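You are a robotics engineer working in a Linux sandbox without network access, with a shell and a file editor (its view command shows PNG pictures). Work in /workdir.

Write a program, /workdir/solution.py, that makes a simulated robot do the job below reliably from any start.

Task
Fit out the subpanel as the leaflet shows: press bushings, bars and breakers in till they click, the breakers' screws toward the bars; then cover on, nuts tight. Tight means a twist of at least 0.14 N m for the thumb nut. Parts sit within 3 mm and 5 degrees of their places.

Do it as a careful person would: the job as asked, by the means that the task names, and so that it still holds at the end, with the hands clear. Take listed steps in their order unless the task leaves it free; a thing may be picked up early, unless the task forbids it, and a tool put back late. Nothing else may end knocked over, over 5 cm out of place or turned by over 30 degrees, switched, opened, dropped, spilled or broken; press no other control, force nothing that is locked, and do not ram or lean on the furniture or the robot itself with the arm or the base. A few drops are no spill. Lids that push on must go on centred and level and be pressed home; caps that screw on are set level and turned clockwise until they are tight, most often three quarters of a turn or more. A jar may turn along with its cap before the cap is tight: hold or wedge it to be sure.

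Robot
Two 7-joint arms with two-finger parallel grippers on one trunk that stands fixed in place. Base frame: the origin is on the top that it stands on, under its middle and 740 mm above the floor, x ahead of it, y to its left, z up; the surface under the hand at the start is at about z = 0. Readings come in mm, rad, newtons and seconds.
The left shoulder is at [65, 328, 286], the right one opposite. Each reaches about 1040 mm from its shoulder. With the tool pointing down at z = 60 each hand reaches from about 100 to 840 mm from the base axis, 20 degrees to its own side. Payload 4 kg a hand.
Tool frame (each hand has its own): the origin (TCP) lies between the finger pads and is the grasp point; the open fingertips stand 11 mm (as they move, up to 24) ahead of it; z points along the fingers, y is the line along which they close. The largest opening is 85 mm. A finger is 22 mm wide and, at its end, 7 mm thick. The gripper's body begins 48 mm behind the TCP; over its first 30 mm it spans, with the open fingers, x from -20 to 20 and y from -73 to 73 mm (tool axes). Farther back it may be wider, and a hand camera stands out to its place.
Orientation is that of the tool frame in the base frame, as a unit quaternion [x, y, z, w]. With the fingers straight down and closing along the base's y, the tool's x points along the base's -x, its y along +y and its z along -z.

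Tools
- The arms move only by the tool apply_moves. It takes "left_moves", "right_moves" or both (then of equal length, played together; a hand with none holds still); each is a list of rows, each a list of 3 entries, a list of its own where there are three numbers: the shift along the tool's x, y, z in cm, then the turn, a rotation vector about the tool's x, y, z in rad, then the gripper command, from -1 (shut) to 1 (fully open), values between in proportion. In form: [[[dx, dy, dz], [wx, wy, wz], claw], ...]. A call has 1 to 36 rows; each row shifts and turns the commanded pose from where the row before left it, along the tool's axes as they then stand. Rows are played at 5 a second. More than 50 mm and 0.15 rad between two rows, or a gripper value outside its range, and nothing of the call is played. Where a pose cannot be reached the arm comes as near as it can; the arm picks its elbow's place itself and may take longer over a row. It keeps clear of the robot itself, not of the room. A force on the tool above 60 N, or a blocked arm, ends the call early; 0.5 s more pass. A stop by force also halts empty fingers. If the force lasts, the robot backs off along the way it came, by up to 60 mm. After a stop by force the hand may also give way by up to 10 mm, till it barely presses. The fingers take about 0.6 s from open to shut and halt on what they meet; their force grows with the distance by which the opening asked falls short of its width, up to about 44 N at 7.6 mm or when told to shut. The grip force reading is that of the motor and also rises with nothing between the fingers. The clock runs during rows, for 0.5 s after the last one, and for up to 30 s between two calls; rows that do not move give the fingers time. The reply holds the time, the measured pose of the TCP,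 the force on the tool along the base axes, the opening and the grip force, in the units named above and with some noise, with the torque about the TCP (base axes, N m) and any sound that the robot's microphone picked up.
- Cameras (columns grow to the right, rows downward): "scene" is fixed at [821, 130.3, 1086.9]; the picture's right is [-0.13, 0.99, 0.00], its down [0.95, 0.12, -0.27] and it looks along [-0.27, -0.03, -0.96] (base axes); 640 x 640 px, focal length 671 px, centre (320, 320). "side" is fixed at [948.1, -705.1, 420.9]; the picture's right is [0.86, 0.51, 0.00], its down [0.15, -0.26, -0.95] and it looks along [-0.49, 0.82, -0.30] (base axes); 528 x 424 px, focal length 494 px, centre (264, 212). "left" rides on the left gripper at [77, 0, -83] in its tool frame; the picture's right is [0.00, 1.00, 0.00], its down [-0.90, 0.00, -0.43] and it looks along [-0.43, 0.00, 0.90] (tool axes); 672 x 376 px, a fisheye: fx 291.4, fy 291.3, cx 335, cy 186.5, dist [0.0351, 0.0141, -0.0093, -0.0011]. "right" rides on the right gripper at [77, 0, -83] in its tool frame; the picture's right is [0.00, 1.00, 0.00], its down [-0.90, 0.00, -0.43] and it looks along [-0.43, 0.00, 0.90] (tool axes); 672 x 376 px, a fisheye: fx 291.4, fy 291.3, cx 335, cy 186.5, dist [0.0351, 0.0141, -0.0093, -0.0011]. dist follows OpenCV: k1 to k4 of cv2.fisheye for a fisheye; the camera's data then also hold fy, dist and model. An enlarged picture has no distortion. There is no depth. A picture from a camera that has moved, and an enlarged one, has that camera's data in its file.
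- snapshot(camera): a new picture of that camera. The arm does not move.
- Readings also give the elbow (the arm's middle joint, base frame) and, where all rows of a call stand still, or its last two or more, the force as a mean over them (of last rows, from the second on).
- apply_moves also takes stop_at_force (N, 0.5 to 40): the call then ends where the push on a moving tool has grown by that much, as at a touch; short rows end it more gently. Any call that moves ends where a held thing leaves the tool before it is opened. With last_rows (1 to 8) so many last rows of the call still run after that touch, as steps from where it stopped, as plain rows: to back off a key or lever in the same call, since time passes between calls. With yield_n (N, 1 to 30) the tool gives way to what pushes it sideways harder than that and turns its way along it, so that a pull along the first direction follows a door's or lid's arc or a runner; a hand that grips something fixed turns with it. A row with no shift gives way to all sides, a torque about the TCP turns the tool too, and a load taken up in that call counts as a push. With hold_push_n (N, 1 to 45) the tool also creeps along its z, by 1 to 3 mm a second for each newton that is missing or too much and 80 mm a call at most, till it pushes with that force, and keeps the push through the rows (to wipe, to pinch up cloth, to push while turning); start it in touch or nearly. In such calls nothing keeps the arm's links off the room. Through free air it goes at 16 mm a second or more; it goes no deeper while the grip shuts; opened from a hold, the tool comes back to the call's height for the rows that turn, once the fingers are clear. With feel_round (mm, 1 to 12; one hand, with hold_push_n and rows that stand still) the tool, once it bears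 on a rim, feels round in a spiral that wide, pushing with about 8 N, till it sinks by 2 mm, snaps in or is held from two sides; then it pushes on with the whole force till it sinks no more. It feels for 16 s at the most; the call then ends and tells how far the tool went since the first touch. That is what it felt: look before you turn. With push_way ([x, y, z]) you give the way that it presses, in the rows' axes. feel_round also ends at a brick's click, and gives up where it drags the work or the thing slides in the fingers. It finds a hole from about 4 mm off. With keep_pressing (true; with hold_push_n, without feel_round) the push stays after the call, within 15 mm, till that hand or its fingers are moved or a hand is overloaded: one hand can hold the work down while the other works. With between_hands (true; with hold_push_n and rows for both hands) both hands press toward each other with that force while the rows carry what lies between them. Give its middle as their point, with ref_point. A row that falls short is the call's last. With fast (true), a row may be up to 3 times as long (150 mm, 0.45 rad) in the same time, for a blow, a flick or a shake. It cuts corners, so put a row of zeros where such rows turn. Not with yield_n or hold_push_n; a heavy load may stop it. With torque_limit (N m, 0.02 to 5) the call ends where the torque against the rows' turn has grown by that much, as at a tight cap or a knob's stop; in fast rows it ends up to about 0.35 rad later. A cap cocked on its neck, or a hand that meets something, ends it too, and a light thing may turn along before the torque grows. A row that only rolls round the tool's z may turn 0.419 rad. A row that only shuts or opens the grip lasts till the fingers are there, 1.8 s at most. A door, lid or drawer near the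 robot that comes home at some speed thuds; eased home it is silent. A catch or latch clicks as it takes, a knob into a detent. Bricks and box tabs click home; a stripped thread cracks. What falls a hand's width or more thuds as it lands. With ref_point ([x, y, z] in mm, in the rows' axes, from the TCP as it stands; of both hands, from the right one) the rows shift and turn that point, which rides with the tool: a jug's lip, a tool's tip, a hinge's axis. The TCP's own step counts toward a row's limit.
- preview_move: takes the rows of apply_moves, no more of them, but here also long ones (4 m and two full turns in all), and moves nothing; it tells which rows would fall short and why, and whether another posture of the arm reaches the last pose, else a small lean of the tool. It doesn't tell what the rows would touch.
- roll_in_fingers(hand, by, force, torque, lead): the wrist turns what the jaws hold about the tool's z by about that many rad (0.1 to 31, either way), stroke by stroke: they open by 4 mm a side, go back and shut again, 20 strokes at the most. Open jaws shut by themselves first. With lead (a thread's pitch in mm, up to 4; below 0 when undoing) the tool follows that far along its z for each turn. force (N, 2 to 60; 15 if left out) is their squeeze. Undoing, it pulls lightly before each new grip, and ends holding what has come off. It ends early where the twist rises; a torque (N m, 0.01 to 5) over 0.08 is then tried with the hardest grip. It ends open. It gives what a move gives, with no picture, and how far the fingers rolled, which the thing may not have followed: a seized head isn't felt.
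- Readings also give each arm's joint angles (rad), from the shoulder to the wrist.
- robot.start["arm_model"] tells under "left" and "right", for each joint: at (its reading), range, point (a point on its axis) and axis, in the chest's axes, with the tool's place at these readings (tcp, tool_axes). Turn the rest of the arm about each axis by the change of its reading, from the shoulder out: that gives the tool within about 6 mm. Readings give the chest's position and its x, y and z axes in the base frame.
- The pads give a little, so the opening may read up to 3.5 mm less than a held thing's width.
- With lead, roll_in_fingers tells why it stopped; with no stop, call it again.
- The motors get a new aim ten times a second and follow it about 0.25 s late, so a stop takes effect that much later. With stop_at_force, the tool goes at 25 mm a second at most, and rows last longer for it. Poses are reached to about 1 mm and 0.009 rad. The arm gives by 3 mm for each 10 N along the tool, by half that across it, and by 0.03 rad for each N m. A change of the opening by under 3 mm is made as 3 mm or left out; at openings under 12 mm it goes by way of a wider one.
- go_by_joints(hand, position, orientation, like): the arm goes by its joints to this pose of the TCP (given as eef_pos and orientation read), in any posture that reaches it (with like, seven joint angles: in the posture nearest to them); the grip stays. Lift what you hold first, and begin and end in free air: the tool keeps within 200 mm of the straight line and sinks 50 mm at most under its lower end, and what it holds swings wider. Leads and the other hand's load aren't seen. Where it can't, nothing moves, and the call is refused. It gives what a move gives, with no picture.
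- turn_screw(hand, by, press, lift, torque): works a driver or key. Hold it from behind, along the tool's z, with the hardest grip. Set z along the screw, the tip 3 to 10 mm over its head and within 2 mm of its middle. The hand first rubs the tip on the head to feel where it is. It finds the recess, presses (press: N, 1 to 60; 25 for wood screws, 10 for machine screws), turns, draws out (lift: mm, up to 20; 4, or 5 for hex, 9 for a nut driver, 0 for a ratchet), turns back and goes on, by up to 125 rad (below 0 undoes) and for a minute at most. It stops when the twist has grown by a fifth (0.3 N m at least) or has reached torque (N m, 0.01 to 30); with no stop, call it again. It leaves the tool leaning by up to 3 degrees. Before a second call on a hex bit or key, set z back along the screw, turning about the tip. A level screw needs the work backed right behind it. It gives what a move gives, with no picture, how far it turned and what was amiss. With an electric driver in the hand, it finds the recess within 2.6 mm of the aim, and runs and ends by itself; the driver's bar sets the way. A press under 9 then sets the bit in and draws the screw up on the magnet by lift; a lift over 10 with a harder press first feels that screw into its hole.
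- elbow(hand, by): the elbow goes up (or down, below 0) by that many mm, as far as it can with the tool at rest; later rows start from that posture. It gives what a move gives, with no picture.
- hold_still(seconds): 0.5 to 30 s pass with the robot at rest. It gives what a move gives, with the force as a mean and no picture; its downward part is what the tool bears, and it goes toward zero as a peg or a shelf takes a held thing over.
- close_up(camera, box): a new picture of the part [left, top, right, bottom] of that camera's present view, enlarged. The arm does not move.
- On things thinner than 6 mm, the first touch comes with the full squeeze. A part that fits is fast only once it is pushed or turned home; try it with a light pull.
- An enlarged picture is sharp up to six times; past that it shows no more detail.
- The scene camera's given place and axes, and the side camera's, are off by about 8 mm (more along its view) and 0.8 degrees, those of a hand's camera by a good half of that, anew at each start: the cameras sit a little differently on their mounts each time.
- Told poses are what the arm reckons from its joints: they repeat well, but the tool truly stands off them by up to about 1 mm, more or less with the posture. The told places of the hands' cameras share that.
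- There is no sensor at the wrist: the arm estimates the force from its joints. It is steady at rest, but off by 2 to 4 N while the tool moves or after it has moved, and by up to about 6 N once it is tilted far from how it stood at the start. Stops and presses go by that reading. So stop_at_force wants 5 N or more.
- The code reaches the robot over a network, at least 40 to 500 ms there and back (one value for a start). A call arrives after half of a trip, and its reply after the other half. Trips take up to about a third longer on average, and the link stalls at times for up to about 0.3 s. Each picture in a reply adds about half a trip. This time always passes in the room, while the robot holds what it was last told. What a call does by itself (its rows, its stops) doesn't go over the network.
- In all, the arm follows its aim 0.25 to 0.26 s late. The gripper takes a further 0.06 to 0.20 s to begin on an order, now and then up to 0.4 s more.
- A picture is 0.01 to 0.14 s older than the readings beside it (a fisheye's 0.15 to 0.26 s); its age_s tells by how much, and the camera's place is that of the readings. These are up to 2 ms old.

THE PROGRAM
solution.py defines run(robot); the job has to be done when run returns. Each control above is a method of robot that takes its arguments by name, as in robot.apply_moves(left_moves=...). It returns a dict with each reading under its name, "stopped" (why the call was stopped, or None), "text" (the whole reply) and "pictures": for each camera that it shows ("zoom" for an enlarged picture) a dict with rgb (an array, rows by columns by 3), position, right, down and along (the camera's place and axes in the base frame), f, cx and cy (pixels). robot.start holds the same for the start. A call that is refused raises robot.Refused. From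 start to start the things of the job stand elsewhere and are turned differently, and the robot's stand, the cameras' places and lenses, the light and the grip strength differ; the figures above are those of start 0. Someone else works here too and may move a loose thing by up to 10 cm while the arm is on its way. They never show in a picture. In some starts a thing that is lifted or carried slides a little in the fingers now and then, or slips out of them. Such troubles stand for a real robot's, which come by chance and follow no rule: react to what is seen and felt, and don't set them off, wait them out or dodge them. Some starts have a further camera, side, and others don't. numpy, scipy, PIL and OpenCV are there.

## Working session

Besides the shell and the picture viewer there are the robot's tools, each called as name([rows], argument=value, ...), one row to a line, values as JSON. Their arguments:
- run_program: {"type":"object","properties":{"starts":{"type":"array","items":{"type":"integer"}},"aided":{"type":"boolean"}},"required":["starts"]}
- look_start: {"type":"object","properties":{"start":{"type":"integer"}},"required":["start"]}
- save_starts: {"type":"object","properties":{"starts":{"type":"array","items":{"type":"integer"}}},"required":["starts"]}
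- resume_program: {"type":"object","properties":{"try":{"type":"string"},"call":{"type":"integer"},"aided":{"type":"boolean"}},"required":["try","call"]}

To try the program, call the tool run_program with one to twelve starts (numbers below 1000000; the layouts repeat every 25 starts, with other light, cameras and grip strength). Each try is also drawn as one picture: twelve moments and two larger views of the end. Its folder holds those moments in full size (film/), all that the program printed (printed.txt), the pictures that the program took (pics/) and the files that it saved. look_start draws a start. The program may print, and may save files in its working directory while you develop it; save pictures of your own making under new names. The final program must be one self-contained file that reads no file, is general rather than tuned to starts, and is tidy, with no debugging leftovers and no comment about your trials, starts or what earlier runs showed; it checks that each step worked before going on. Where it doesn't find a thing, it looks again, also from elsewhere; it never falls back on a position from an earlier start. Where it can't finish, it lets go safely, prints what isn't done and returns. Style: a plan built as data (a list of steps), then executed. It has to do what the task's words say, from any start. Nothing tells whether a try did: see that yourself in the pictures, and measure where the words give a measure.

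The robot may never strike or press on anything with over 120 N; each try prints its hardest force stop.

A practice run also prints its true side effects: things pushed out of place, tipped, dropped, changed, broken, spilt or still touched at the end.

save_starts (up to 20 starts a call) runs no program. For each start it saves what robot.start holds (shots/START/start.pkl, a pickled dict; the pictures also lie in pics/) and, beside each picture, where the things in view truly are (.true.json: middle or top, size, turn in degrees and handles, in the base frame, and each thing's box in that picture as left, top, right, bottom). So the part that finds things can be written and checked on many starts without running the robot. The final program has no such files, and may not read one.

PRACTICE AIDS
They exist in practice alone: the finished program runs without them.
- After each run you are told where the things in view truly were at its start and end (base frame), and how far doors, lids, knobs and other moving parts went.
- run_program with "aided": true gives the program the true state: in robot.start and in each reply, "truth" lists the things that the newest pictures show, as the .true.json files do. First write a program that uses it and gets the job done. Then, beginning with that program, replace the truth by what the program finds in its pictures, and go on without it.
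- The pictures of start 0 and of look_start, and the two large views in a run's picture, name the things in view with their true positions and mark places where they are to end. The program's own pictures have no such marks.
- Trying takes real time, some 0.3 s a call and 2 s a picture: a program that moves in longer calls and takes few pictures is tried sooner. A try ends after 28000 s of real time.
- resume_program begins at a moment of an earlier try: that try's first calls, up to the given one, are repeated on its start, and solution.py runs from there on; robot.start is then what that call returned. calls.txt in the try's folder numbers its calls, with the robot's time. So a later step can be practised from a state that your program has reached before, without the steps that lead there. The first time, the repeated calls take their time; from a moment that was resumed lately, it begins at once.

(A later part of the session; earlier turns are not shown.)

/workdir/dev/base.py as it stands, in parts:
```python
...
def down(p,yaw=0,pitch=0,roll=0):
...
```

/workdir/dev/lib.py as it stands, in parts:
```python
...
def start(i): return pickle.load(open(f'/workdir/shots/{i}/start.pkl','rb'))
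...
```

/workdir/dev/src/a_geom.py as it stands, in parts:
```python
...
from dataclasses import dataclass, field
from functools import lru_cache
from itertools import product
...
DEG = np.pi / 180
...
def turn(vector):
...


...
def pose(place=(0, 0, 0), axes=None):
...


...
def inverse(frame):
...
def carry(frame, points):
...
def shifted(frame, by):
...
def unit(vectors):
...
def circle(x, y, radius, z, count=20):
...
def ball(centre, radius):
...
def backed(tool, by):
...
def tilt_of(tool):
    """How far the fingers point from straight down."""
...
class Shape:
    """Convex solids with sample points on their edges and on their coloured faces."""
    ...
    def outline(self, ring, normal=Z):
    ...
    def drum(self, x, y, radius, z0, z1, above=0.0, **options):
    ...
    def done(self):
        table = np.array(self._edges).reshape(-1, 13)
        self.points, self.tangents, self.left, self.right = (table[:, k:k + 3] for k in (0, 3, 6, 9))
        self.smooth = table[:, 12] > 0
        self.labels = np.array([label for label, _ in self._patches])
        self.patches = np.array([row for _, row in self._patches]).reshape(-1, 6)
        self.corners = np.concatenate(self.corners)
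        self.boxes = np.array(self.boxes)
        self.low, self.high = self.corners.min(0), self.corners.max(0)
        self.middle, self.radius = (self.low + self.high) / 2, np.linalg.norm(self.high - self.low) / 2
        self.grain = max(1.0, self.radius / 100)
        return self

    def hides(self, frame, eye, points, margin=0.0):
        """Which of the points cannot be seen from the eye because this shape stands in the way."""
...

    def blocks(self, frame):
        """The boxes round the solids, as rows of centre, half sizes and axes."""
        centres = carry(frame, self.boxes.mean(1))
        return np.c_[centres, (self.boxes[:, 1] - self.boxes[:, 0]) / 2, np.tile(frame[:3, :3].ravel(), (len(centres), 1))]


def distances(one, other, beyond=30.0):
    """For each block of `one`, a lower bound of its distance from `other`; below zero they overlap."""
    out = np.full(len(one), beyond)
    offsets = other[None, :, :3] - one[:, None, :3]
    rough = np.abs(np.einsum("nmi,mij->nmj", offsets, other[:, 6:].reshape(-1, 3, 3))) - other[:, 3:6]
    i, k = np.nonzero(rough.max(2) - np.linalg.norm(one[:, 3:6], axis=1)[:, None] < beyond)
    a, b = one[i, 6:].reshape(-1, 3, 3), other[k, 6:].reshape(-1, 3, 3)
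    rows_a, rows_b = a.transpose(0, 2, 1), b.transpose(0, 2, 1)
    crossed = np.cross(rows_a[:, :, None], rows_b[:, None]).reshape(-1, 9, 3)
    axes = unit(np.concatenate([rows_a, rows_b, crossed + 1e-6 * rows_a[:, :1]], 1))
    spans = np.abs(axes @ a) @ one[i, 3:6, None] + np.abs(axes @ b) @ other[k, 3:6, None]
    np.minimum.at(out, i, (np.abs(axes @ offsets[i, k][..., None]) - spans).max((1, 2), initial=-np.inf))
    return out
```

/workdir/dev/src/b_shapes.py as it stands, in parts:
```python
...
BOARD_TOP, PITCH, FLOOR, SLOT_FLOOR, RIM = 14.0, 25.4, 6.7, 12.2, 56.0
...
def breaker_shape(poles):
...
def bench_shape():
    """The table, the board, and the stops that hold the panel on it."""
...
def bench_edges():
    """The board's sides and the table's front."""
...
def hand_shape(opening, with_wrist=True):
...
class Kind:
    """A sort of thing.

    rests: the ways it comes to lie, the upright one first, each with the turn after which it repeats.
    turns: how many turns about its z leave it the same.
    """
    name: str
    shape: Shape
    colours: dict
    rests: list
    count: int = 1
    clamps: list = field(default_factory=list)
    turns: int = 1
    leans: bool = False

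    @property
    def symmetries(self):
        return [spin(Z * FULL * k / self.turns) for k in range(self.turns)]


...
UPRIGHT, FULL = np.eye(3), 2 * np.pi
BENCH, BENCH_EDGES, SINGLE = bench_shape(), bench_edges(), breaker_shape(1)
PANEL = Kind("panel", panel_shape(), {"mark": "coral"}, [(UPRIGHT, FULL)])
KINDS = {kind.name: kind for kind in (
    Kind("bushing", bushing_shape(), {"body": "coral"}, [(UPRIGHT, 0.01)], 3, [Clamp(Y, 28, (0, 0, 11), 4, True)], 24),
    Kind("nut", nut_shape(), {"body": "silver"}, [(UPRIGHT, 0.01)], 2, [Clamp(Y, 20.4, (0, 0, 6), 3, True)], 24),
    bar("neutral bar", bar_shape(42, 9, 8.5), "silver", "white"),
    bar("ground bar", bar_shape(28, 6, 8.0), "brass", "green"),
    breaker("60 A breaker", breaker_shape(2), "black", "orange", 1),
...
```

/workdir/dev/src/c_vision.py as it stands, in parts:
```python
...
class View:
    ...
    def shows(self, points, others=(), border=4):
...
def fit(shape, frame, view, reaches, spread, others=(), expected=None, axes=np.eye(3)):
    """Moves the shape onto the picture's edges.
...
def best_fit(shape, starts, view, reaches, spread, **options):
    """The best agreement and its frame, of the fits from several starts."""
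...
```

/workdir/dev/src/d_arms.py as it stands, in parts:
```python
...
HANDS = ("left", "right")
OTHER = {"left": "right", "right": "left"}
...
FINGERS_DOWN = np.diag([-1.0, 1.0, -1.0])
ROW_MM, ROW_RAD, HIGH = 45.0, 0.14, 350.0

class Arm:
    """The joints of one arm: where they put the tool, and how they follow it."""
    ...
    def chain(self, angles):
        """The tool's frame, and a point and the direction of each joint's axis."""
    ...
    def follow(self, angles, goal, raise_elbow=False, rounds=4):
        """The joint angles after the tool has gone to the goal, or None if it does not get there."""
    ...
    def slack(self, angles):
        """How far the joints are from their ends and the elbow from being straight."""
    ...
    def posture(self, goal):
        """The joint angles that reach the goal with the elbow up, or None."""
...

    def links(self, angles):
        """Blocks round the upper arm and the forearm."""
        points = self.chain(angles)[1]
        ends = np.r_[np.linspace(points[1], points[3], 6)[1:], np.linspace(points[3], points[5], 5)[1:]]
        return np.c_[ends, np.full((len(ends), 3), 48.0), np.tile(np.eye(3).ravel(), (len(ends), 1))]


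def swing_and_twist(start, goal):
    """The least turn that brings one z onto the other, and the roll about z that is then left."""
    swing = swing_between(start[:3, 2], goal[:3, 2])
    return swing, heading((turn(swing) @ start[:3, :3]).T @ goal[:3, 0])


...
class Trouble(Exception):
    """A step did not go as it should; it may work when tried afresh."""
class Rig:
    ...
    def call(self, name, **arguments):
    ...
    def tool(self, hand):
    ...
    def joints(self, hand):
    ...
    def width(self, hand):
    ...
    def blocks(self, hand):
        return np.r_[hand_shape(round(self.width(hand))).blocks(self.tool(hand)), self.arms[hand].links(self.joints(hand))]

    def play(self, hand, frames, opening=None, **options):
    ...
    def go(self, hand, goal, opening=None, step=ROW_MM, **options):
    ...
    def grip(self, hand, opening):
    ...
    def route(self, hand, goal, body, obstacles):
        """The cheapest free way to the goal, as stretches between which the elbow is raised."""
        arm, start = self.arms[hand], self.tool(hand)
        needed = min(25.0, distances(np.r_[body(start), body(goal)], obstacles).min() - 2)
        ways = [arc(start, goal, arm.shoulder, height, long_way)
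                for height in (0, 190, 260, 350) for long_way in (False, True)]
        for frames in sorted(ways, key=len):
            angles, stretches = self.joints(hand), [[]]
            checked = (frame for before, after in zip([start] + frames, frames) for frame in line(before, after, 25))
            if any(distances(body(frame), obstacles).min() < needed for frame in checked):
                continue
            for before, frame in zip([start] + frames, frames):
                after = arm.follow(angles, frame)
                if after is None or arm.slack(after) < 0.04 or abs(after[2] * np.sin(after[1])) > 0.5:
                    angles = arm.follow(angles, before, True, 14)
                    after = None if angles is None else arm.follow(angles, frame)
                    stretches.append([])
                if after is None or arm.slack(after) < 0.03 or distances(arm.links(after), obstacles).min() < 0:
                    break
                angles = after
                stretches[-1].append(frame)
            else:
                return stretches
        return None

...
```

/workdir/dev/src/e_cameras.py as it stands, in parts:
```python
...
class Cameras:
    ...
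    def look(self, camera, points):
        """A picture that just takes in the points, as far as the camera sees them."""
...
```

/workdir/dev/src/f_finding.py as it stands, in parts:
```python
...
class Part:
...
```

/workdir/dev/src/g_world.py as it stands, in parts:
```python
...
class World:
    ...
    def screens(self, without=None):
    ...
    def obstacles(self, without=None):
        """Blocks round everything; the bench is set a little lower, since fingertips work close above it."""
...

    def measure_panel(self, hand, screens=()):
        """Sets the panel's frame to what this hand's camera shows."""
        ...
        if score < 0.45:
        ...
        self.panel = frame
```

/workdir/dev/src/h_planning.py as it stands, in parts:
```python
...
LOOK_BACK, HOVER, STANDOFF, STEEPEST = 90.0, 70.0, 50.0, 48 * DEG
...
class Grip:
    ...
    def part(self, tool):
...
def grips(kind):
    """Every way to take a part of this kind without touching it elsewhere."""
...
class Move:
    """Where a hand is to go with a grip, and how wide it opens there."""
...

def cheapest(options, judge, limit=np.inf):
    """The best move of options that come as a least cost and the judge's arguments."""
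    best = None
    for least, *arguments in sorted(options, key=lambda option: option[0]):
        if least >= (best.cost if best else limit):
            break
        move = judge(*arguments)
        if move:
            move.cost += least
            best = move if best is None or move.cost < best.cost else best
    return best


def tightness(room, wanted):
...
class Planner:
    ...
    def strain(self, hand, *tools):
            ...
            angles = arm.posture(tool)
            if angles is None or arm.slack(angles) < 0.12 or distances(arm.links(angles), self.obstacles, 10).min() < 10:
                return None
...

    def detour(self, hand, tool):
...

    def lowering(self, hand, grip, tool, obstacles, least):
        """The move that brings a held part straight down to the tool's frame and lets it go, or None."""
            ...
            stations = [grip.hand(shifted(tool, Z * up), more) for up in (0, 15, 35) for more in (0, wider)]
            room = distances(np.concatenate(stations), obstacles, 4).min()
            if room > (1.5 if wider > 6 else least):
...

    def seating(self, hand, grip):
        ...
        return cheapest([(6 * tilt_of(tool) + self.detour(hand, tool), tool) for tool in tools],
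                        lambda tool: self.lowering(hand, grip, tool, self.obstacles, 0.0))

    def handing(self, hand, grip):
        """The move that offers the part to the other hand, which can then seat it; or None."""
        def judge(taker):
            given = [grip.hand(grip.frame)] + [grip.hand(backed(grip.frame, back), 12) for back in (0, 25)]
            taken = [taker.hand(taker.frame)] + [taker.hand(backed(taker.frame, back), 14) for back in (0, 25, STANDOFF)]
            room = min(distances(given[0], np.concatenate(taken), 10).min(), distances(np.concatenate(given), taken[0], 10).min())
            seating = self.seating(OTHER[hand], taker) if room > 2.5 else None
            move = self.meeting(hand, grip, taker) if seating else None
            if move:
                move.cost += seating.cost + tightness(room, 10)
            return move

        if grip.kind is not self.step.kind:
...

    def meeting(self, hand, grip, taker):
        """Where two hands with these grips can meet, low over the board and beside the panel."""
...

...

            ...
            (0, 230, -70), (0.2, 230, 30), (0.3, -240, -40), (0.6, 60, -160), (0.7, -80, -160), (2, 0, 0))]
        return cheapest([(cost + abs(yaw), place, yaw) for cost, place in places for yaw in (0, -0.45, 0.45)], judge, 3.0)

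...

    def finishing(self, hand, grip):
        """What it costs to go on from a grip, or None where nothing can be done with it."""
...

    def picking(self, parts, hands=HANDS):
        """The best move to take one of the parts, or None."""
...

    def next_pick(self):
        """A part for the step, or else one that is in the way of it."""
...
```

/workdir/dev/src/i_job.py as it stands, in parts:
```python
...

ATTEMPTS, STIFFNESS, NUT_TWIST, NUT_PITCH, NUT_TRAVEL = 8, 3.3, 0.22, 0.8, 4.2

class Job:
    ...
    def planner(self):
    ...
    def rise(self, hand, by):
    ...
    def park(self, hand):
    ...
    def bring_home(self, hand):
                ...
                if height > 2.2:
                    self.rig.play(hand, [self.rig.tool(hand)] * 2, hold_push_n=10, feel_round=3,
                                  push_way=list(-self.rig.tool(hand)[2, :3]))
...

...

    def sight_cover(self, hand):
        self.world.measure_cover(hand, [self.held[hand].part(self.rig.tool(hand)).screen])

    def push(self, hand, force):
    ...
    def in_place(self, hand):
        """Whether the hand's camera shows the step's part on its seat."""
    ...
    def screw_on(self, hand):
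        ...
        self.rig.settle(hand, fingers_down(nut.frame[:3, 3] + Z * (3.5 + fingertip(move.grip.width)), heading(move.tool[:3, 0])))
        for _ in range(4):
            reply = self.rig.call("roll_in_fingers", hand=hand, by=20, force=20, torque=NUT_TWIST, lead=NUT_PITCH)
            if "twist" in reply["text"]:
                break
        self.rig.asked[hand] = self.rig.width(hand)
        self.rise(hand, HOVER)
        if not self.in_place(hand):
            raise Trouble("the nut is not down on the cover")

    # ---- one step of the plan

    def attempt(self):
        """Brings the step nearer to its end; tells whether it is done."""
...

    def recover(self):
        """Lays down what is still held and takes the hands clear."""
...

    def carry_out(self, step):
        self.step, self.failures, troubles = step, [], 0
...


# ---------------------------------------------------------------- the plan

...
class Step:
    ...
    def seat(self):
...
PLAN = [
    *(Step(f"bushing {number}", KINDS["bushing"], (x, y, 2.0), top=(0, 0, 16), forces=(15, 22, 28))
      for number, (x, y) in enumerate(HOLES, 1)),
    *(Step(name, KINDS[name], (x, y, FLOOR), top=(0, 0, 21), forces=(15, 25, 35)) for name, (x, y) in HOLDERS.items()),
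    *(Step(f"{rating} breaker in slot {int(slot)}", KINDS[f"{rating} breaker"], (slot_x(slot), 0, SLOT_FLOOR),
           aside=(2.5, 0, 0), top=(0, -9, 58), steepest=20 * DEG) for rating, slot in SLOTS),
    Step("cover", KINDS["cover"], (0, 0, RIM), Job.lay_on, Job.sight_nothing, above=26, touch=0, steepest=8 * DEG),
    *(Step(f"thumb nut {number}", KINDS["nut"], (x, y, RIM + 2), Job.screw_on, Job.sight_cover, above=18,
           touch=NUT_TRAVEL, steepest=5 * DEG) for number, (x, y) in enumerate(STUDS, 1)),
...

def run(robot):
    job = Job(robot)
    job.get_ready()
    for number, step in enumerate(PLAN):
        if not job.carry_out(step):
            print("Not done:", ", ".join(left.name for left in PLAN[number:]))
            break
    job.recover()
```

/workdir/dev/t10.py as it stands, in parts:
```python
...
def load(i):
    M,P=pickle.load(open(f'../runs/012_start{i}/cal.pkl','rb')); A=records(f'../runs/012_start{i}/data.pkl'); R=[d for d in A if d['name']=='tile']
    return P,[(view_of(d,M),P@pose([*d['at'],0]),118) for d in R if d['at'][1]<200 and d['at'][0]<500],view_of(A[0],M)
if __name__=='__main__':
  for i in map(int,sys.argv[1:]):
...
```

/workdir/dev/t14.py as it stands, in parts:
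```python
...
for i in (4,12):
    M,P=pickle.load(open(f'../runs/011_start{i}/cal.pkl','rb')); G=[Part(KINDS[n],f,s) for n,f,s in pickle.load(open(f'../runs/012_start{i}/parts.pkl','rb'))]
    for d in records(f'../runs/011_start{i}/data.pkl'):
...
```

```bash
cd /workdir/dev
python - <<'E'
p='src/g_world.py'; s=open(p).read()
i=s.index('    def measure_panel(')
s=s[:i]+'''    def measured(self, view, shape, frame, screens, spread):
        starts = [frame @ pose(step) for step in (0 * Z, *ball(0 * Z, 2.5)[[0, 1, 3, 4]])]
        return best_fit(shape, starts, view, (4, 3, 3, 2, 1.5, 1.5, 1, 1), spread, expected=frame, others=screens)

    def measure_panel(self, hand, held=()):
        """Sets the panel's frame to what this hand's camera shows."""
        view = self.cameras.look(hand, carry(self.panel, PANEL.shape.corners))
        score, frame = self.measured(view, PANEL.shape, self.panel, [*self.screens()[1:], *held], (5, 5, 2, 0.003, 0.003, 0.02))
        if score < 0.45:
            raise Trouble("the panel is not seen clearly")
        self.panel = frame

    def measure_stud(self, hand, place, held):
        """Sets the panel's frame by the cover that lies on it, and then by the stud at this place."""
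        lid, foot = pose(Z * RIM), pose(place)
        view = self.cameras.look(hand, ball(carry(self.panel, place), 90))
        score, cover = self.measured(view, KINDS["cover"].shape, self.panel @ lid, held, (3, 3, 1, 0.003, 0.003, 0.01))
        if score < 0.3:
            raise Trouble("the cover is not seen clearly")
        panel = cover @ inverse(lid)
        view = self.cameras.look(hand, ball(carry(panel, place), 25))
        stud = fit(STUD, panel @ foot, view, (1.5, 1.2, 1, 0.8, 0.8), (0.8, 0.8, 0.1, 0.001, 0.001, 0.001), held)
        self.panel = stud @ inverse(foot)
'''
open(p,'w').write(s)

p='src/b_shapes.py'; s=open(p).read()
s=s.replace('''BENCH, BENCH_EDGES, SINGLE = bench_shape(), bench_edges(), breaker_shape(1)
''','''BENCH, BENCH_EDGES, SINGLE = bench_shape(), bench_edges(), breaker_shape(1)
STUD = Shape(1.0).drum(0, 0, 2.5, 0, 11.5, foot=False).outline(circle(0, 0, 3.3, 0)).done()
''')
open(p,'w').write(s)

p='src/i_job.py'; s=open(p).read()
s=s.replace('''    def sight_cover(self, hand):
        self.world.measure_cover(hand, [self.held[hand].part(self.rig.tool(hand)).screen])
''','''    def sight_stud(self, hand):
        self.world.measure_stud(hand, self.step.place, [self.held[hand].part(self.rig.tool(hand)).screen])
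''').replace('Job.sight_cover','Job.sight_stud')
s=s.replace('''        for _ in range(4):
            reply = self.rig.call("roll_in_fingers", hand=hand, by=20, force=20, torque=NUT_TWIST, lead=NUT_PITCH)
            if "twist" in reply["text"]:
                break
        self.rig.asked[hand] = self.rig.width(hand)
        self.rise(hand, HOVER)
        if not self.in_place(hand):
            raise Trouble("the nut is not down on the cover")
''','''        tight = False
        for _ in range(6):
            if not tight:
                reply = self.rig.call("roll_in_fingers", hand=hand, by=24, force=20, torque=NUT_TWIST, lead=NUT_PITCH)
                tight = "twist" in (reply["stopped"] or "") and reply["fingers rolled"] < 1
        self.rig.asked[hand] = self.rig.width(hand)
        self.rise(hand, HOVER)
        if not (tight and self.in_place(hand)):
            raise Trouble("the nut is not tight on the cover")
''')
i=s.index('    def carry_out(self, step):'); k=s.index('# ---------------------------------------------------------------- the plan')
s=s[:i]+'''    def fit_part(self, step):
        if step is not self.step:
            self.step, self.failures = step, []
        if not any(self.advance() for _ in range(10)):
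            raise Trouble(f"the {step.kind.name} cannot be brought upright")

    def persist(self, name, action):
        """Tries an action until it works, tidying up after each failure; tells whether it did."""
        for attempt in range(ATTEMPTS):
            try:
                if attempt:
                    self.recover()
                action()
                return True
            except Trouble as trouble:
                print(f"{name}: {trouble}")
        return False


'''+s[k:]
s=s.replace('def attempt(self):','def advance(self):')
i=s.index('def run(robot):')
s=s[:i]+'''def run(robot):
    job = Job(robot)
    left = list(PLAN)
    if job.persist("getting ready", job.get_ready):
        while left and job.persist(left[0].name, partial(job.fit_part, left[0])):
            left.pop(0)
    job.persist("taking the hands clear", job.recover)
    print("Not done: " + ", ".join(step.name for step in left) if left else "The subpanel is fitted out.")
'''
s=s.replace('NUT_TRAVEL = 8, 3.3, 0.22,','NUT_TRAVEL = 8, 3.3, 0.25,')
open(p,'w').write(s)
p='src/a_geom.py'; s=open(p).read()
s=s.replace('from functools import lru_cache','from functools import lru_cache, partial')
open(p,'w').write(s)
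E
cat > fake.py <<'E'
"""Kinematic dry run of the job: no pictures, parts from parts.pkl."""
from lib import *
import traceback
class Fake:
    class Refused(Exception): pass
    def __init__(s,i):
        s.start=start(i); s.arms={h:Arm(s.start,h) for h in HANDS}; s.t=0; s.n=0
        s.q={h:np.array(s.start[f'{h}_joint angles']) for h in HANDS}; s.w={h:85. for h in HANDS}
        s.T={h:s.arms[h].chain(s.q[h])[0] for h in HANDS}; s.counts={}
    def reply(s,text='',stopped=None,**k):
        d=dict(text=text,stopped=stopped,time_s=s.t,**k); s.n+=1
        for h in HANDS:
            d[f'{h}_eef_pos']=s.T[h][:3,3].copy(); d[f'{h}_orientation']=Rotation.from_matrix(s.T[h][:3,:3]).as_quat()
            d[f'{h}_joint angles']=s.q[h].copy(); d[f'{h}_grip_width']=s.w[h]; d[f'{h}_contact_force']=[0,0,0]
        return d
    def apply_moves(s,left_moves=None,right_moves=None,**o):
        h='left' if left_moves else 'right'; rows=left_moves or right_moves; s.t+=.8+.2*len(rows)
        for d,w,g in rows:
            assert np.linalg.norm(d)<5.01 and np.linalg.norm(w)<.151,(d,w)
            G=s.T[h]@pose(np.array(d)*10,turn(w)); q=s.arms[h].follow(s.q[h],G,rounds=10)
            if q is None or s.arms[h].slack(q)<0: print('   !! unreachable',h,G[:3,3],q); return s.reply()
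            s.q[h]=q; s.T[h]=G; s.w[h]=(g+1)*42.5 if g>-1 else s.width(h)
        return s.reply('heard: snap' if 'hold_push_n' in o else '')
    def elbow(s,hand,by):
        q=s.arms[hand].follow(s.q[hand],s.T[hand],True,14); s.t+=3; s.counts['elbow']=s.counts.get('elbow',0)+1
        if q is not None: s.q[hand]=q
        return s.reply()
    def go_by_joints(s,hand,position,orientation,like):
        s.t+=np.abs(s.q[hand]-like).max()/.3; s.counts['joints']=s.counts.get('joints',0)+1
        s.q[hand]=np.array(like); s.T[hand]=pose(position,Rotation.from_quat(orientation).as_matrix()); return s.reply()
    def roll_in_fingers(s,**k): return s.reply(stopped='twist',**{'fingers rolled':0})
def dry(i,verbose=True,parts=None):
    f=Fake(i); job=Job(f); M,P=pickle.load(open(f'../runs/012_start{i}/cal.pkl','rb')); W=job.world
    for h in HANDS: job.rise(h,HIGH-job.rig.tool(h)[2,3]); job.park(h)
    W.panel=W.bench=P; W.loose=[Part(KINDS[n],fr,sc) for n,fr,sc in parts or pickle.load(open(f'../runs/012_start{i}/parts.pkl','rb'))]
    W.survey=W.inspect=W.measure_panel=W.measure_stud=job.examine=lambda *a:None; job.in_place=lambda h:True
    job.lower=lambda hand,tool,start,beyond:(job.rig.go(hand,tool),0)[1]
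    co=job.close_on; held={}; ev=[]
    f.width=lambda h:held.get(h,0)
    def close_on(h,g,tool,*a):
        held[h]=g.width; ev.append('%s w%d t%d'%(h[0].upper(),g.width,tilt_of(tool)/DEG)); co(h,g,tool,*a)
    job.close_on=close_on; sd=job.set_down
    job.set_down=lambda h:(ev.append('down(%s)'%job.held[h].kind.name[:2]),sd(h))
    for st in PLAN:
        t0=time.time(); t=f.t; ev.clear(); ok=job.persist(st.name,partial(job.fit_part,st))
        print(f'{st.name[:7]}[{" ".join(ev)}] {f.t-t:.0f}s/{time.time()-t0:.1f}'+('' if ok else ' FAILED'),end='; ',flush=True)
        if not ok: break
    print('\n== start',i,'robot %.0f s'%f.t,f.n,'calls',f.counts)
if __name__=='__main__':
    for i in map(int,sys.argv[1:]): dry(i)
E
OMP_NUM_THREADS=1 timeout 500 python fake.py 0
```

```text
bushing[R w28 t0] 25s/12.0; bushing[L w28 t0] 29s/2.8; bushing[L w28 t0] 29s/3.5; neutral[L w12 t0] 27s/0.8; 
```

```bash
cd /workdir/dev; pgrep -af python; cat > prof.py <<'E'
import signal,cProfile,pstats,sys
from fake import *
def h(*a): raise KeyboardInterrupt
signal.signal(signal.SIGALRM,h); signal.alarm(int(sys.argv[2]))
pr=cProfile.Profile()
try: pr.runcall(dry,int(sys.argv[1]))
except KeyboardInterrupt: print('\n'.join(traceback.format_exc().splitlines()[-40:][::2]))
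pstats.Stats(pr).sort_stats('cumtime').print_stats(25)
E
OMP_NUM_THREADS=1 timeout 200 python prof.py 0 70 2>&1 | cut -c1-170 | grep -v '^$'; python -c "
from lib import *
print({k:len(grips(v)) for k,v in KINDS.items()})"
```

```text
bushing[R w28 t0] 25s/15.3; bushing[L w28 t0] 29s/3.6; bushing[L w28 t0] 29s/4.3; neutral[L w12 t0] 27s/1.2;     ~~~~~~^^
    if not any(self.advance() for _ in range(10)):
  File "/workdir/dev/src/i_job.py", line 327, in <genexpr>
               ~~~~~~~~~~~~^^
    self.pick(move)
  File "/workdir/dev/src/i_job.py", line 103, in pick
  File "/workdir/dev/src/h_planning.py", line 207, in picking
  File "/workdir/dev/src/h_planning.py", line 61, in cheapest
  File "/workdir/dev/src/h_planning.py", line 189, in judge
                                         ~~~~~~~~~~~~~~^^^^^^^^^^^^
    move = method(hand, grip)
    return cheapest(options, lambda tool: self.lowering(hand, grip, tool, self.obstacles, 1.0))
    move = judge(*arguments)
    return cheapest(options, lambda tool: self.lowering(hand, grip, tool, self.obstacles, 1.0))
  File "/workdir/dev/src/h_planning.py", line 100, in lowering
           ~~~~~~~~~^^^^^^^^^^^^^^^^^^^^^^^^^^^^^^^^^^^^^^^^
    rough = np.abs(np.einsum("nmi,mij->nmj", offsets, other[:, 6:].reshape(-1, 3, 3))) - other[:, 3:6]
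  File "/workdir/dev/prof.py", line 3, in h
               ^^^^^^^^^^^^^^^^^^^^^^^
         28068359 function calls (28067406 primitive calls) in 69.995 seconds
   Ordered by: cumulative time
   List reduced from 293 to 25 due to restriction <25>
   ncalls  tottime  percall  cumtime  percall filename:lineno(function)
        1    0.000    0.000   70.001   70.001 /workdir/dev/fake.py:32(dry)
    37/10    0.000    0.000   69.904    6.990 {built-in method builtins.any}
        5    0.000    0.000   69.805   13.961 /workdir/dev/src/i_job.py:330(persist)
        5    0.000    0.000   69.805   13.961 /workdir/dev/src/i_job.py:324(fit_part)
       11    0.000    0.000   69.805    6.346 /workdir/dev/src/i_job.py:327(<genexpr>)
        7    0.000    0.000   69.805    9.972 /workdir/dev/src/i_job.py:290(advance)
       14    0.114    0.008   67.362    4.812 /workdir/dev/src/h_planning.py:179(picking)
   948/30    0.071    0.000   66.030    2.201 /workdir/dev/src/h_planning.py:55(cheapest)
     3046    0.175    0.000   65.082    0.021 /workdir/dev/src/h_planning.py:184(judge)
     1126    0.018    0.000   45.877    0.041 /workdir/dev/src/h_planning.py:171(finishing)
        7    0.001    0.000   42.076    6.011 /workdir/dev/src/h_planning.py:209(next_pick)
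    44265    7.918    0.000   35.311    0.001 /workdir/dev/src/a_geom.py:206(distances)
     7464    0.386    0.000   32.757    0.004 /workdir/dev/src/h_planning.py:96(lowering)
      371    0.163    0.000   28.635    0.077 /workdir/dev/src/h_planning.py:161(setting_down)
        7    0.001    0.000   25.975    3.711 /workdir/dev/src/i_job.py:96(pick)
     5660    0.015    0.000   25.036    0.004 /workdir/dev/src/h_planning.py:169(<lambda>)
     5866    0.093    0.000   15.878    0.003 /workdir/dev/src/h_planning.py:81(strain)
    44265   12.365    0.000   12.365    0.000 {built-in method numpy._core._multiarray_umath.c_einsum}
      371    0.047    0.000   11.303    0.030 /workdir/dev/src/h_planning.py:113(handing)
     6264    0.162    0.000   11.227    0.002 /workdir/dev/src/h_planning.py:115(judge)
   146884    0.297    0.000   10.712    0.000 /workdir/dev/src/h_planning.py:15(hand)
    11142    0.285    0.000   10.363    0.001 /workdir/dev/src/d_arms.py:55(posture)
   149052    1.351    0.000   10.118    0.000 /workdir/dev/src/a_geom.py:200(blocks)
   568143    8.635    0.000    8.635    0.000 {method 'reduce' of 'numpy.ufunc' objects}
{'bushing': 144, 'nut': 144, 'neutral bar': 1144, 'ground bar': 1380, '60 A breaker': 656, '30 A breaker': 884, '20 A breaker': 884, '15 A breaker': 884, 'cover': 52, 'leaflet': 0, 'tray': 0}
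```

```bash
cd /workdir/dev; cat > t16.py <<'E'
from fake import *
i=0
f=Fake(i); job=Job(f); M,P=pickle.load(open(f'../runs/012_start{i}/cal.pkl','rb')); W=job.world
for h in HANDS: job.rise(h,HIGH-job.rig.tool(h)[2,3]); job.park(h)
W.panel=W.bench=P; W.loose=[Part(KINDS[n],fr,sc) for n,fr,sc in pickle.load(open(f'../runs/012_start{i}/parts.pkl','rb'))]
job.step=PLAN[4]; pl=job.planner(); k=job.step.kind
part=[p for p in W.loose if p.kind is k][0]; print(part.frame,part.middle,len(pl.obstacles))
tk=[t for t in grips(k) if t.seats and t.frame[2,2]<-.9]
for t in tk: print(t.frame[:3,3],t.frame[:3,2],t.cost,[(m and round(m.cost,1)) for m in (pl.seating(h,t) for h in HANDS)])
t0=time.time(); m=pl.picking([part]); print(time.time()-t0,m.cost,m.hand,m.grip.frame,m.grip.width)
print(pl.handing(m.hand,m.grip))
E
OMP_NUM_THREADS=1 timeout 300 python t16.py
```

```text
[[ -0.79  -0.04  -0.61 653.29]
 [ -0.61   0.06   0.79 364.39]
 [ -0.     1.    -0.07  21.61]
 [  0.     0.     0.     1.  ]] [647.02 372.53  20.89] 66
[ 0.   0.  35.5] [ 0.  0. -1.] 0.0 [np.float64(2.1), None]
[ 0.  0. 38.] [ 0.  0. -1.] 1.0 [np.float64(2.1), None]
[ 0.   0.  40.5] [ 0.  0. -1.] 2.0 [np.float64(1.6), None]
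[ 0.   0.  35.5] [ 0.  0. -1.] 0.0 [np.float64(2.1), None]
[ 0.  0. 38.] [ 0.  0. -1.] 1.0 [np.float64(2.1), None]
[ 0.   0.  40.5] [ 0.  0. -1.] 2.0 [np.float64(1.6), None]
[ 5.31  0.   34.8 ] [-0.26  0.   -0.97] 0.3 [None, None]
[ 5.95  0.   37.21] [-0.26  0.   -0.97] 1.3 [None, None]
[ 6.6   0.   39.63] [-0.26  0.   -0.97] 2.3 [np.float64(3.7), None]
[ 5.31  0.   34.8 ] [-0.26  0.   -0.97] 0.3 [None, None]
[ 5.95  0.   37.21] [-0.26  0.   -0.97] 1.3 [None, None]
[ 6.6   0.   39.63] [-0.26  0.   -0.97] 2.3 [np.float64(3.7), None]
[-5.31  0.   34.8 ] [ 0.26  0.   -0.97] 0.3 [None, None]
[-5.95  0.   37.21] [ 0.26  0.   -0.97] 1.3 [None, None]
[-6.6   0.   39.63] [ 0.26  0.   -0.97] 2.3 [np.float64(3.7), None]
[-5.31  0.   34.8 ] [ 0.26  0.   -0.97] 0.3 [None, None]
[-5.95  0.   37.21] [ 0.26  0.   -0.97] 1.3 [None, None]
[-6.6   0.   39.63] [ 0.26  0.   -0.97] 2.3 [np.float64(3.7), None]
7.919230699539185 23.139693891119162 left [[ -1.   -0.   -0.  -18. ]
 [  0.   -0.   -1.   20.3]
 [  0.   -1.    0.   10.5]
 [  0.    0.    0.    1. ]] 21
None
```

```bash
cd /workdir/dev; sed -i '/^for t in tk/,$d' t16.py; cat >> t16.py <<'E'
for same in k.symmetries:
  for up in (0,70):
    T=shifted(P@job.step.seat@same@tk[0].frame,Z*up); a=job.rig.arms['right']; q=a.posture(T); print(T[:3,3],q,a.slack(q),distances(a.links(q),pl.obstacles,30))
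    print(a.chain(q)[1])
print(W.stand[:,:6]); print([ (p.kind.name,p.blocks[:,:6]) for p in W.loose if p.kind.name=='leaflet'])
E
OMP_NUM_THREADS=1 timeout 300 python t16.py
```

```text
[[ -0.79  -0.04  -0.61 653.29]
 [ -0.61   0.06   0.79 364.39]
 [ -0.     1.    -0.07  21.61]
 [  0.     0.     0.     1.  ]] [647.02 372.53  20.89] 66
[502.65 120.85  56.25] [ 0.79  1.    0.    1.06  0.    1.08 -2.36] 0.6923810934053884 [ 0 30 30 30 30 30 30 30 30]
[[  60.   -330.1   157.6 ]
 [  63.83 -333.83  285.9 ]
 [ 192.67 -212.22  399.51]
 [ 312.44  -81.6   513.2 ]
 [ 437.12   53.94  415.46]
 [ 502.67  120.74  365.74]
 [ 502.59  120.89  198.34]]
[502.65 120.85 126.25] [ 0.79  0.92  0.    1.    0.    1.23 -2.36] 0.692388628463168 [ 5 30 30 30 30 30 30 30 30]
[[  60.   -330.1   157.6 ]
 [  63.83 -333.83  285.9 ]
 [ 185.54 -219.46  413.98]
 [ 298.17  -96.09  542.14]
 [ 431.43   48.17  472.15]
 [ 501.35  119.4   436.54]
 [ 501.27  119.55  269.14]]
[502.65 120.85  56.25] [0.79 1.   0.   1.06 0.   1.08 0.78] 0.7585872708703254 [ 0 30 30 30 30 30 30 30 30]
[[  60.   -330.1   157.6 ]
 [  63.83 -333.83  285.9 ]
 [ 192.7  -212.25  399.52]
 [ 312.49  -81.67  513.22]
 [ 437.19   53.85  415.47]
 [ 502.75  120.63  365.74]
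 [ 502.67  120.77  198.34]]
[502.65 120.85 126.25] [0.79 0.92 0.   1.   0.   1.23 0.78] 0.6970152543586969 [ 5 30 30 30 30 30 30 30 30]
[[  60.   -330.1   157.6 ]
 [  63.83 -333.83  285.9 ]
 [ 185.56 -219.49  413.99]
 [ 298.21  -96.15  542.16]
 [ 431.5    48.08  472.16]
 [ 501.44  119.29  436.54]
 [ 501.36  119.43  269.14]]
[[   0.     0.   450.    65.    65.   450. ]
 [  60.   329.9   95.    50.    50.    95. ]
 [  60.  -330.1   95.    50.    50.    95. ]]
[('leaflet', array([[183.38, -27.8 , 133.67, 210.  , 158.  ,   1.5 ]]))]
```

```bash
cd /workdir/dev; python - <<'E'
p='src/a_geom.py'; s=open(p).read()
i=s.index('    def blocks(self, frame):')
s=s[:i]+'''    def blocks(self, frame):
        """The boxes round the solids, as rows of centre, half sizes and axes."""
        rows = np.empty((len(self.boxes), 15))
        rows[:, :3], rows[:, 3:6], rows[:, 6:] = carry(frame, self.centres), self.halves, frame[:3, :3].ravel()
        return rows


def outside(points, blocks):
    """For each block and point, how far the point lies outside the block along the block's three axes."""
    return np.abs((points - blocks[:, None, :3]) @ blocks[:, 6:].reshape(-1, 3, 3)) - blocks[:, None, 3:6]


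def distances(one, other, beyond=30.0):
    """For each block of `one`, a lower bound of its distance from `other`; below zero they overlap."""
    out = np.full(len(one), float(beyond))
    radii, middle = np.sqrt((one[:, 3:6] ** 2).sum(1)) + beyond, one[:, :3].mean(0)
    other = other[outside(middle, other).max((1, 2)) < (np.sqrt(((one[:, :3] - middle) ** 2).sum(1)) + radii).max()]
    k, i = np.nonzero((np.maximum(outside(one[:, :3], other), 0) ** 2).sum(2) < radii ** 2)
    one, other = one[i], other[k]
    a, b = one[:, 6:].reshape(-1, 3, 3), other[:, 6:].reshape(-1, 3, 3)
    rows_a, rows_b = a.transpose(0, 2, 1), b.transpose(0, 2, 1)

    def parted(axes, pairs):
        spans = np.abs(axes @ a[pairs]) @ one[pairs, 3:6, None] + np.abs(axes @ b[pairs]) @ other[pairs, 3:6, None]
        return (np.abs(axes @ (other[pairs, :3] - one[pairs, :3])[..., None]) - spans).max((1, 2), initial=-np.inf)

    found = parted(np.concatenate([rows_a, rows_b], 1), slice(None))
    close = np.flatnonzero(found < beyond)
    crossed = np.cross(rows_a[close, :, None], rows_b[close, None]).reshape(-1, 9, 3)
    found[close] = np.maximum(found[close], parted(unit(crossed + 1e-6 * rows_a[close, :1]), close))
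    np.minimum.at(out, i, found)
    return out
'''
s=s.replace('''        self.boxes = np.array(self.boxes)
''','''        self.centres, self.halves = np.mean(self.boxes, 1), np.ptp(self.boxes, axis=1) / 2
''')
open(p,'w').write(s)

p='src/d_arms.py'; s=open(p).read()
i=s.index('    def links(self, angles):'); k=s.index('def swing_and_twist')
s=s[:i]+'''    def links(self, angles):
        """Points along the upper arm and the forearm."""
        shoulder, elbow, wrist = self.chain(angles)[1][1::2]
        shares = np.arange(1, 8)[:, None] / 7
        return np.r_[shoulder + shares * (elbow - shoulder), elbow + shares * (wrist - elbow)]

    def room(self, angles, obstacles):
        return np.sqrt((np.maximum(outside(self.links(angles), obstacles), 0) ** 2).sum(2).min()) - LINK_RADIUS


'''+s[k:]
s=s.replace('ROW_MM, ROW_RAD, HIGH = 45.0, 0.14, 350.0','ROW_MM, ROW_RAD, HIGH, LINK_RADIUS = 45.0, 0.14, 350.0, 48.0')
s=s.replace('''        return np.r_[hand_shape(round(self.width(hand))).blocks(self.tool(hand)), self.arms[hand].links(self.joints(hand))]
''','''        links = [np.r_[point, [LINK_RADIUS] * 3, np.eye(3).ravel()] for point in self.arms[hand].links(self.joints(hand))]
        return np.r_[hand_shape(round(self.width(hand))).blocks(self.tool(hand)), links]
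''')
s=s.replace('distances(arm.links(after), obstacles).min() < 0','arm.room(after, obstacles) < 0')
open(p,'w').write(s)

p='src/h_planning.py'; s=open(p).read()
s=s.replace('distances(arm.links(angles), self.obstacles, 10).min() < 10','arm.room(angles, self.obstacles) < 6')
s=s.replace('''def cheapest(options, judge, limit=np.inf):
    """The best move of options that come as a least cost and the judge's arguments."""
    best = None
    for least, *arguments in sorted(options, key=lambda option: option[0]):
        if least >= (best.cost if best else limit):
            break
        move = judge(*arguments)
        if move:
            move.cost += least
            best = move if best is None or move.cost < best.cost else best
    return best
''','''def cheapest(options, judge, enough, limit=np.inf):
    """The best of the first `enough` feasible moves; an option is a least cost and the judge's arguments."""
    moves = []
    for least, *arguments in sorted(options, key=lambda option: option[0]):
        if least >= limit or len(moves) == enough:
            break
        move = judge(*arguments)
        if move:
            move.cost += least
            moves.append(move)
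            limit = min(limit, move.cost)
    return min(moves, key=lambda move: move.cost, default=None)


@lru_cache(None)
def takers(grip):
    """The seating grips that another hand can take while this one holds, each with its cost."""
    given, found = np.concatenate([grip.hand(grip.frame)] + [grip.hand(backed(grip.frame, back), 12) for back in (0, 25)]), []
    for taker in grips(grip.kind):
        if taker.seats and taker.frame[2, 2] < -0.9 and taker.frame[:3, 2] @ grip.frame[:3, 2] < 0.55:
            room = distances(given, taker.hand(taker.frame), 10).min()
            for back in (0, 25, STANDOFF):
                if room > 2.5:
                    room = min(room, distances(grip.hand(grip.frame), taker.hand(backed(taker.frame, back), 14), 10).min())
            if room > 2.5:
                found.append((taker.cost + 6 * tilt_of(taker.frame) + tightness(room, 10), taker))
    return found
''')
s=s.replace('''lambda tool: self.lowering(hand, grip, tool, self.obstacles, 0.0))''','''lambda tool: self.lowering(hand, grip, tool, 0.0), 6)''')
s=s.replace('''lambda tool: self.lowering(hand, grip, tool, self.obstacles, 1.0))''','''lambda tool: self.lowering(hand, grip, tool, 1.0), 3)''')
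s=s.replace('def lowering(self, hand, grip, tool, obstacles, least):','def lowering(self, hand, grip, tool, least):').replace('distances(np.concatenate(stations), obstacles, 4)','distances(np.concatenate(stations), self.obstacles, 4)')
i=s.index('        def judge(taker):'); k=s.index('    def meeting(')
s=s[:i]+'''        def judge(taker):
            seating = self.seating(OTHER[hand], taker)
            move = self.meeting(hand, grip, taker) if seating else None
            if move:
                move.cost += seating.cost - 6 * tilt_of(taker.frame)
            return move

        return cheapest(takers(grip), judge, 4) if grip.kind is self.step.kind else None

'''+s[k:]
s=s.replace('for yaw in (0, -0.45, 0.45)], judge, 3.0)','for yaw in (0, -0.45, 0.45)], judge, 3, 3.0)')
i=s.index('    def finishing(self, hand, grip):'); k=s.index('    def next_pick(')
s=s[:i]+'''    def sequels(self, grip):
        """The ways to go on from a grip, each with its least cost."""
        ways = [(16, self.setting_down)]
        if grip.kind is self.step.kind:
            ways.append((4, self.handing))
            if grip.seats and tilt_of(grip.frame) <= self.step.steepest:
                ways.append((2 * tilt_of(grip.frame), self.seating))
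        return ways

    def picking(self, parts, hands=HANDS):
        """The best move to take one of the parts, or None."""
        around = {part: self.world.obstacles(part) for part in parts}
        screens = {part: self.world.screens(part) for part in parts}

        @lru_cache(None)
        def access(part, grip, same):
            """The cost of getting the fingers to the grip and how much wider they open for it; or None."""
            tool = part.frame @ part.kind.symmetries[same] @ grip.frame
            if distances(grip.hand(tool, 9), around[part], 1).min() < 0.7:
                return None
            rooms = {wider: distances(np.concatenate([grip.hand(tool)] + [
                grip.hand(backed(tool, back), wider) for back in (0, 18, 45, LOOK_BACK)]), around[part], 5).min() for wider in (16, 9)}
            cost, wider = min((tightness(room, 5) + (wider < 16), wider) for wider, room in rooms.items())
            eye, top = carry(backed(tool, LOOK_BACK), (77, 0, -83)), part.corners + Z * 3
            hidden = np.any([shape.hides(frame, eye, top) for shape, frame, _ in screens[part]], 0).mean()
            return (cost + 3 * hidden, wider) if rooms[wider] > 0.7 else None

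        def judge(part, grip, same, hand, tool, sequel):
            way_in = access(part, grip, same)
            strain = way_in and self.strain(hand, tool, backed(tool, LOOK_BACK), shifted(tool, Z * 80))
            after = None if strain is None else sequel(hand, grip)
            return after and Move(way_in[0] + strain + after.cost, hand, tool, grip, way_in[1], part)

        options = []
        for part in parts:
            for same, grip in product(range(max(1, part.kind.turns // 2)), grips(part.kind)):
                tool = part.frame @ part.kind.symmetries[same] @ grip.frame
                if tilt_of(tool) < STEEPEST:
                    cost = grip.cost + 2 * tilt_of(tool) + 8 * max(0, 0.55 - part.score)
                    options += [(cost + least + self.detour(hand, tool), part, grip, same, hand, tool, sequel)
                                for hand, (least, sequel) in product(hands, self.sequels(grip))]
        return cheapest(options, judge, 60)

'''+s[k:]
open(p,'w').write(s)
p='src/b_shapes.py'; s=open(p).read()
s=s.replace('''    @property
    def symmetries''','''    @cached_property
    def symmetries''')
open(p,'w').write(s)
p='src/a_geom.py'; s=open(p).read()
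s=s.replace('import lru_cache, partial','import cached_property, lru_cache, partial')
open(p,'w').write(s)
E
(OMP_NUM_THREADS=1 timeout 280 python fake.py 0 1 > o1.txt 2>&1 &  OMP_NUM_THREADS=1 timeout 280 python fake.py 4 5 > o2.txt 2>&1; wait); cat o1.txt o2.txt
```

```text
bushing[R w28 t0] 25s/2.9; bushing[L w28 t0] 29s/1.2; bushing[R w28 t0] 32s/1.1; neutral[L w12 t0] 28s/0.7; ground [L w56 t3 R w12 t45] 58s/2.8; 60 A br[L w44 t0] 30s/0.9; 20 A br[L w72 t0 R w44 t44] 58s/3.8; 15 A br[L w44 t0] 28s/1.0; 15 A br[L w44 t0] 28s/0.3; 30 A br[L w44 t0] 27s/0.8; 20 A br[L w72 t19 R w44 t60] 47s/2.3; 15 A br[L w44 t0] 29s/0.3; cover[R w12 t0] 32s/0.4; thumb n[L w20 t0] 30s/1.0; thumb n[L w20 t0] 28s/0.8; 
== start 0 robot 529 s 256 calls {'joints': 1, 'elbow': 3}
bushing[L w28 t0] 23s/3.2; bushing[L w28 t0] 31s/1.5; bushing[R w28 t15] 35s/4.5; neutral[R w12 t2] 31s/0.5; ground [R w21 t4 down(gr) R w56 t4 L w12 t45] 91s/3.2; 60 A br[R w44 t0] 31s/0.3; 20 A br[R w44 t0] 30s/0.3; 15 A br[R w44 t0] 31s/0.5; 15 A br[R w44 t0] 32s/0.4; 30 A br[R w44 t0] 30s/0.3; 20 A br[R w72 t45 L w44 t75] 58s/2.7; 15 A br[R w44 t0] 37s/0.5; cover[R w12 t0] 36s/0.4; thumb n[L w20 t0] 29s/1.0; thumb n[L w20 t0] 28s/0.8; 
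== start 1 robot 575 s 267 calls {'joints': 2, 'elbow': 4}
bushing[L w28 t0] 24s/3.1; bushing[L w28 t0] 29s/1.0; bushing[L w28 t0] 29s/1.4; neutral[L w21 t15 R w12 t45] 55s/3.9; ground [L w21 t3 down(gr) L w56 t3 R w12 t45] 77s/3.6; 60 A br[L w44 t0] 30s/1.0; 20 A br[L w72 t14 R w44 t45] 53s/2.9; 15 A br[L w72 t0 R w44 t45] 60s/3.3; 15 A br[L w72 t3 R w44 t37] 50s/1.9; 30 A br[L w44 t0] 28s/0.9; 20 A br[L w72 t16 R w44 t45] 47s/1.3; 15 A br[L w72 t22 R w44 t60] 48s/3.2; cover[R w12 t0] 34s/0.5; thumb n[L w20 t0] 29s/1.0; thumb n[R w20 t0] 28s/0.7; 
== start 4 robot 643 s 307 calls {'joints': 1, 'elbow': 6}
bushing[R w28 t0] 23s/2.8; bushing[R w28 t0] 28s/1.3; bushing[R w28 t0] 29s/1.1; neutral[L w21 t13 R w12 t45] 52s/8.0; 
```

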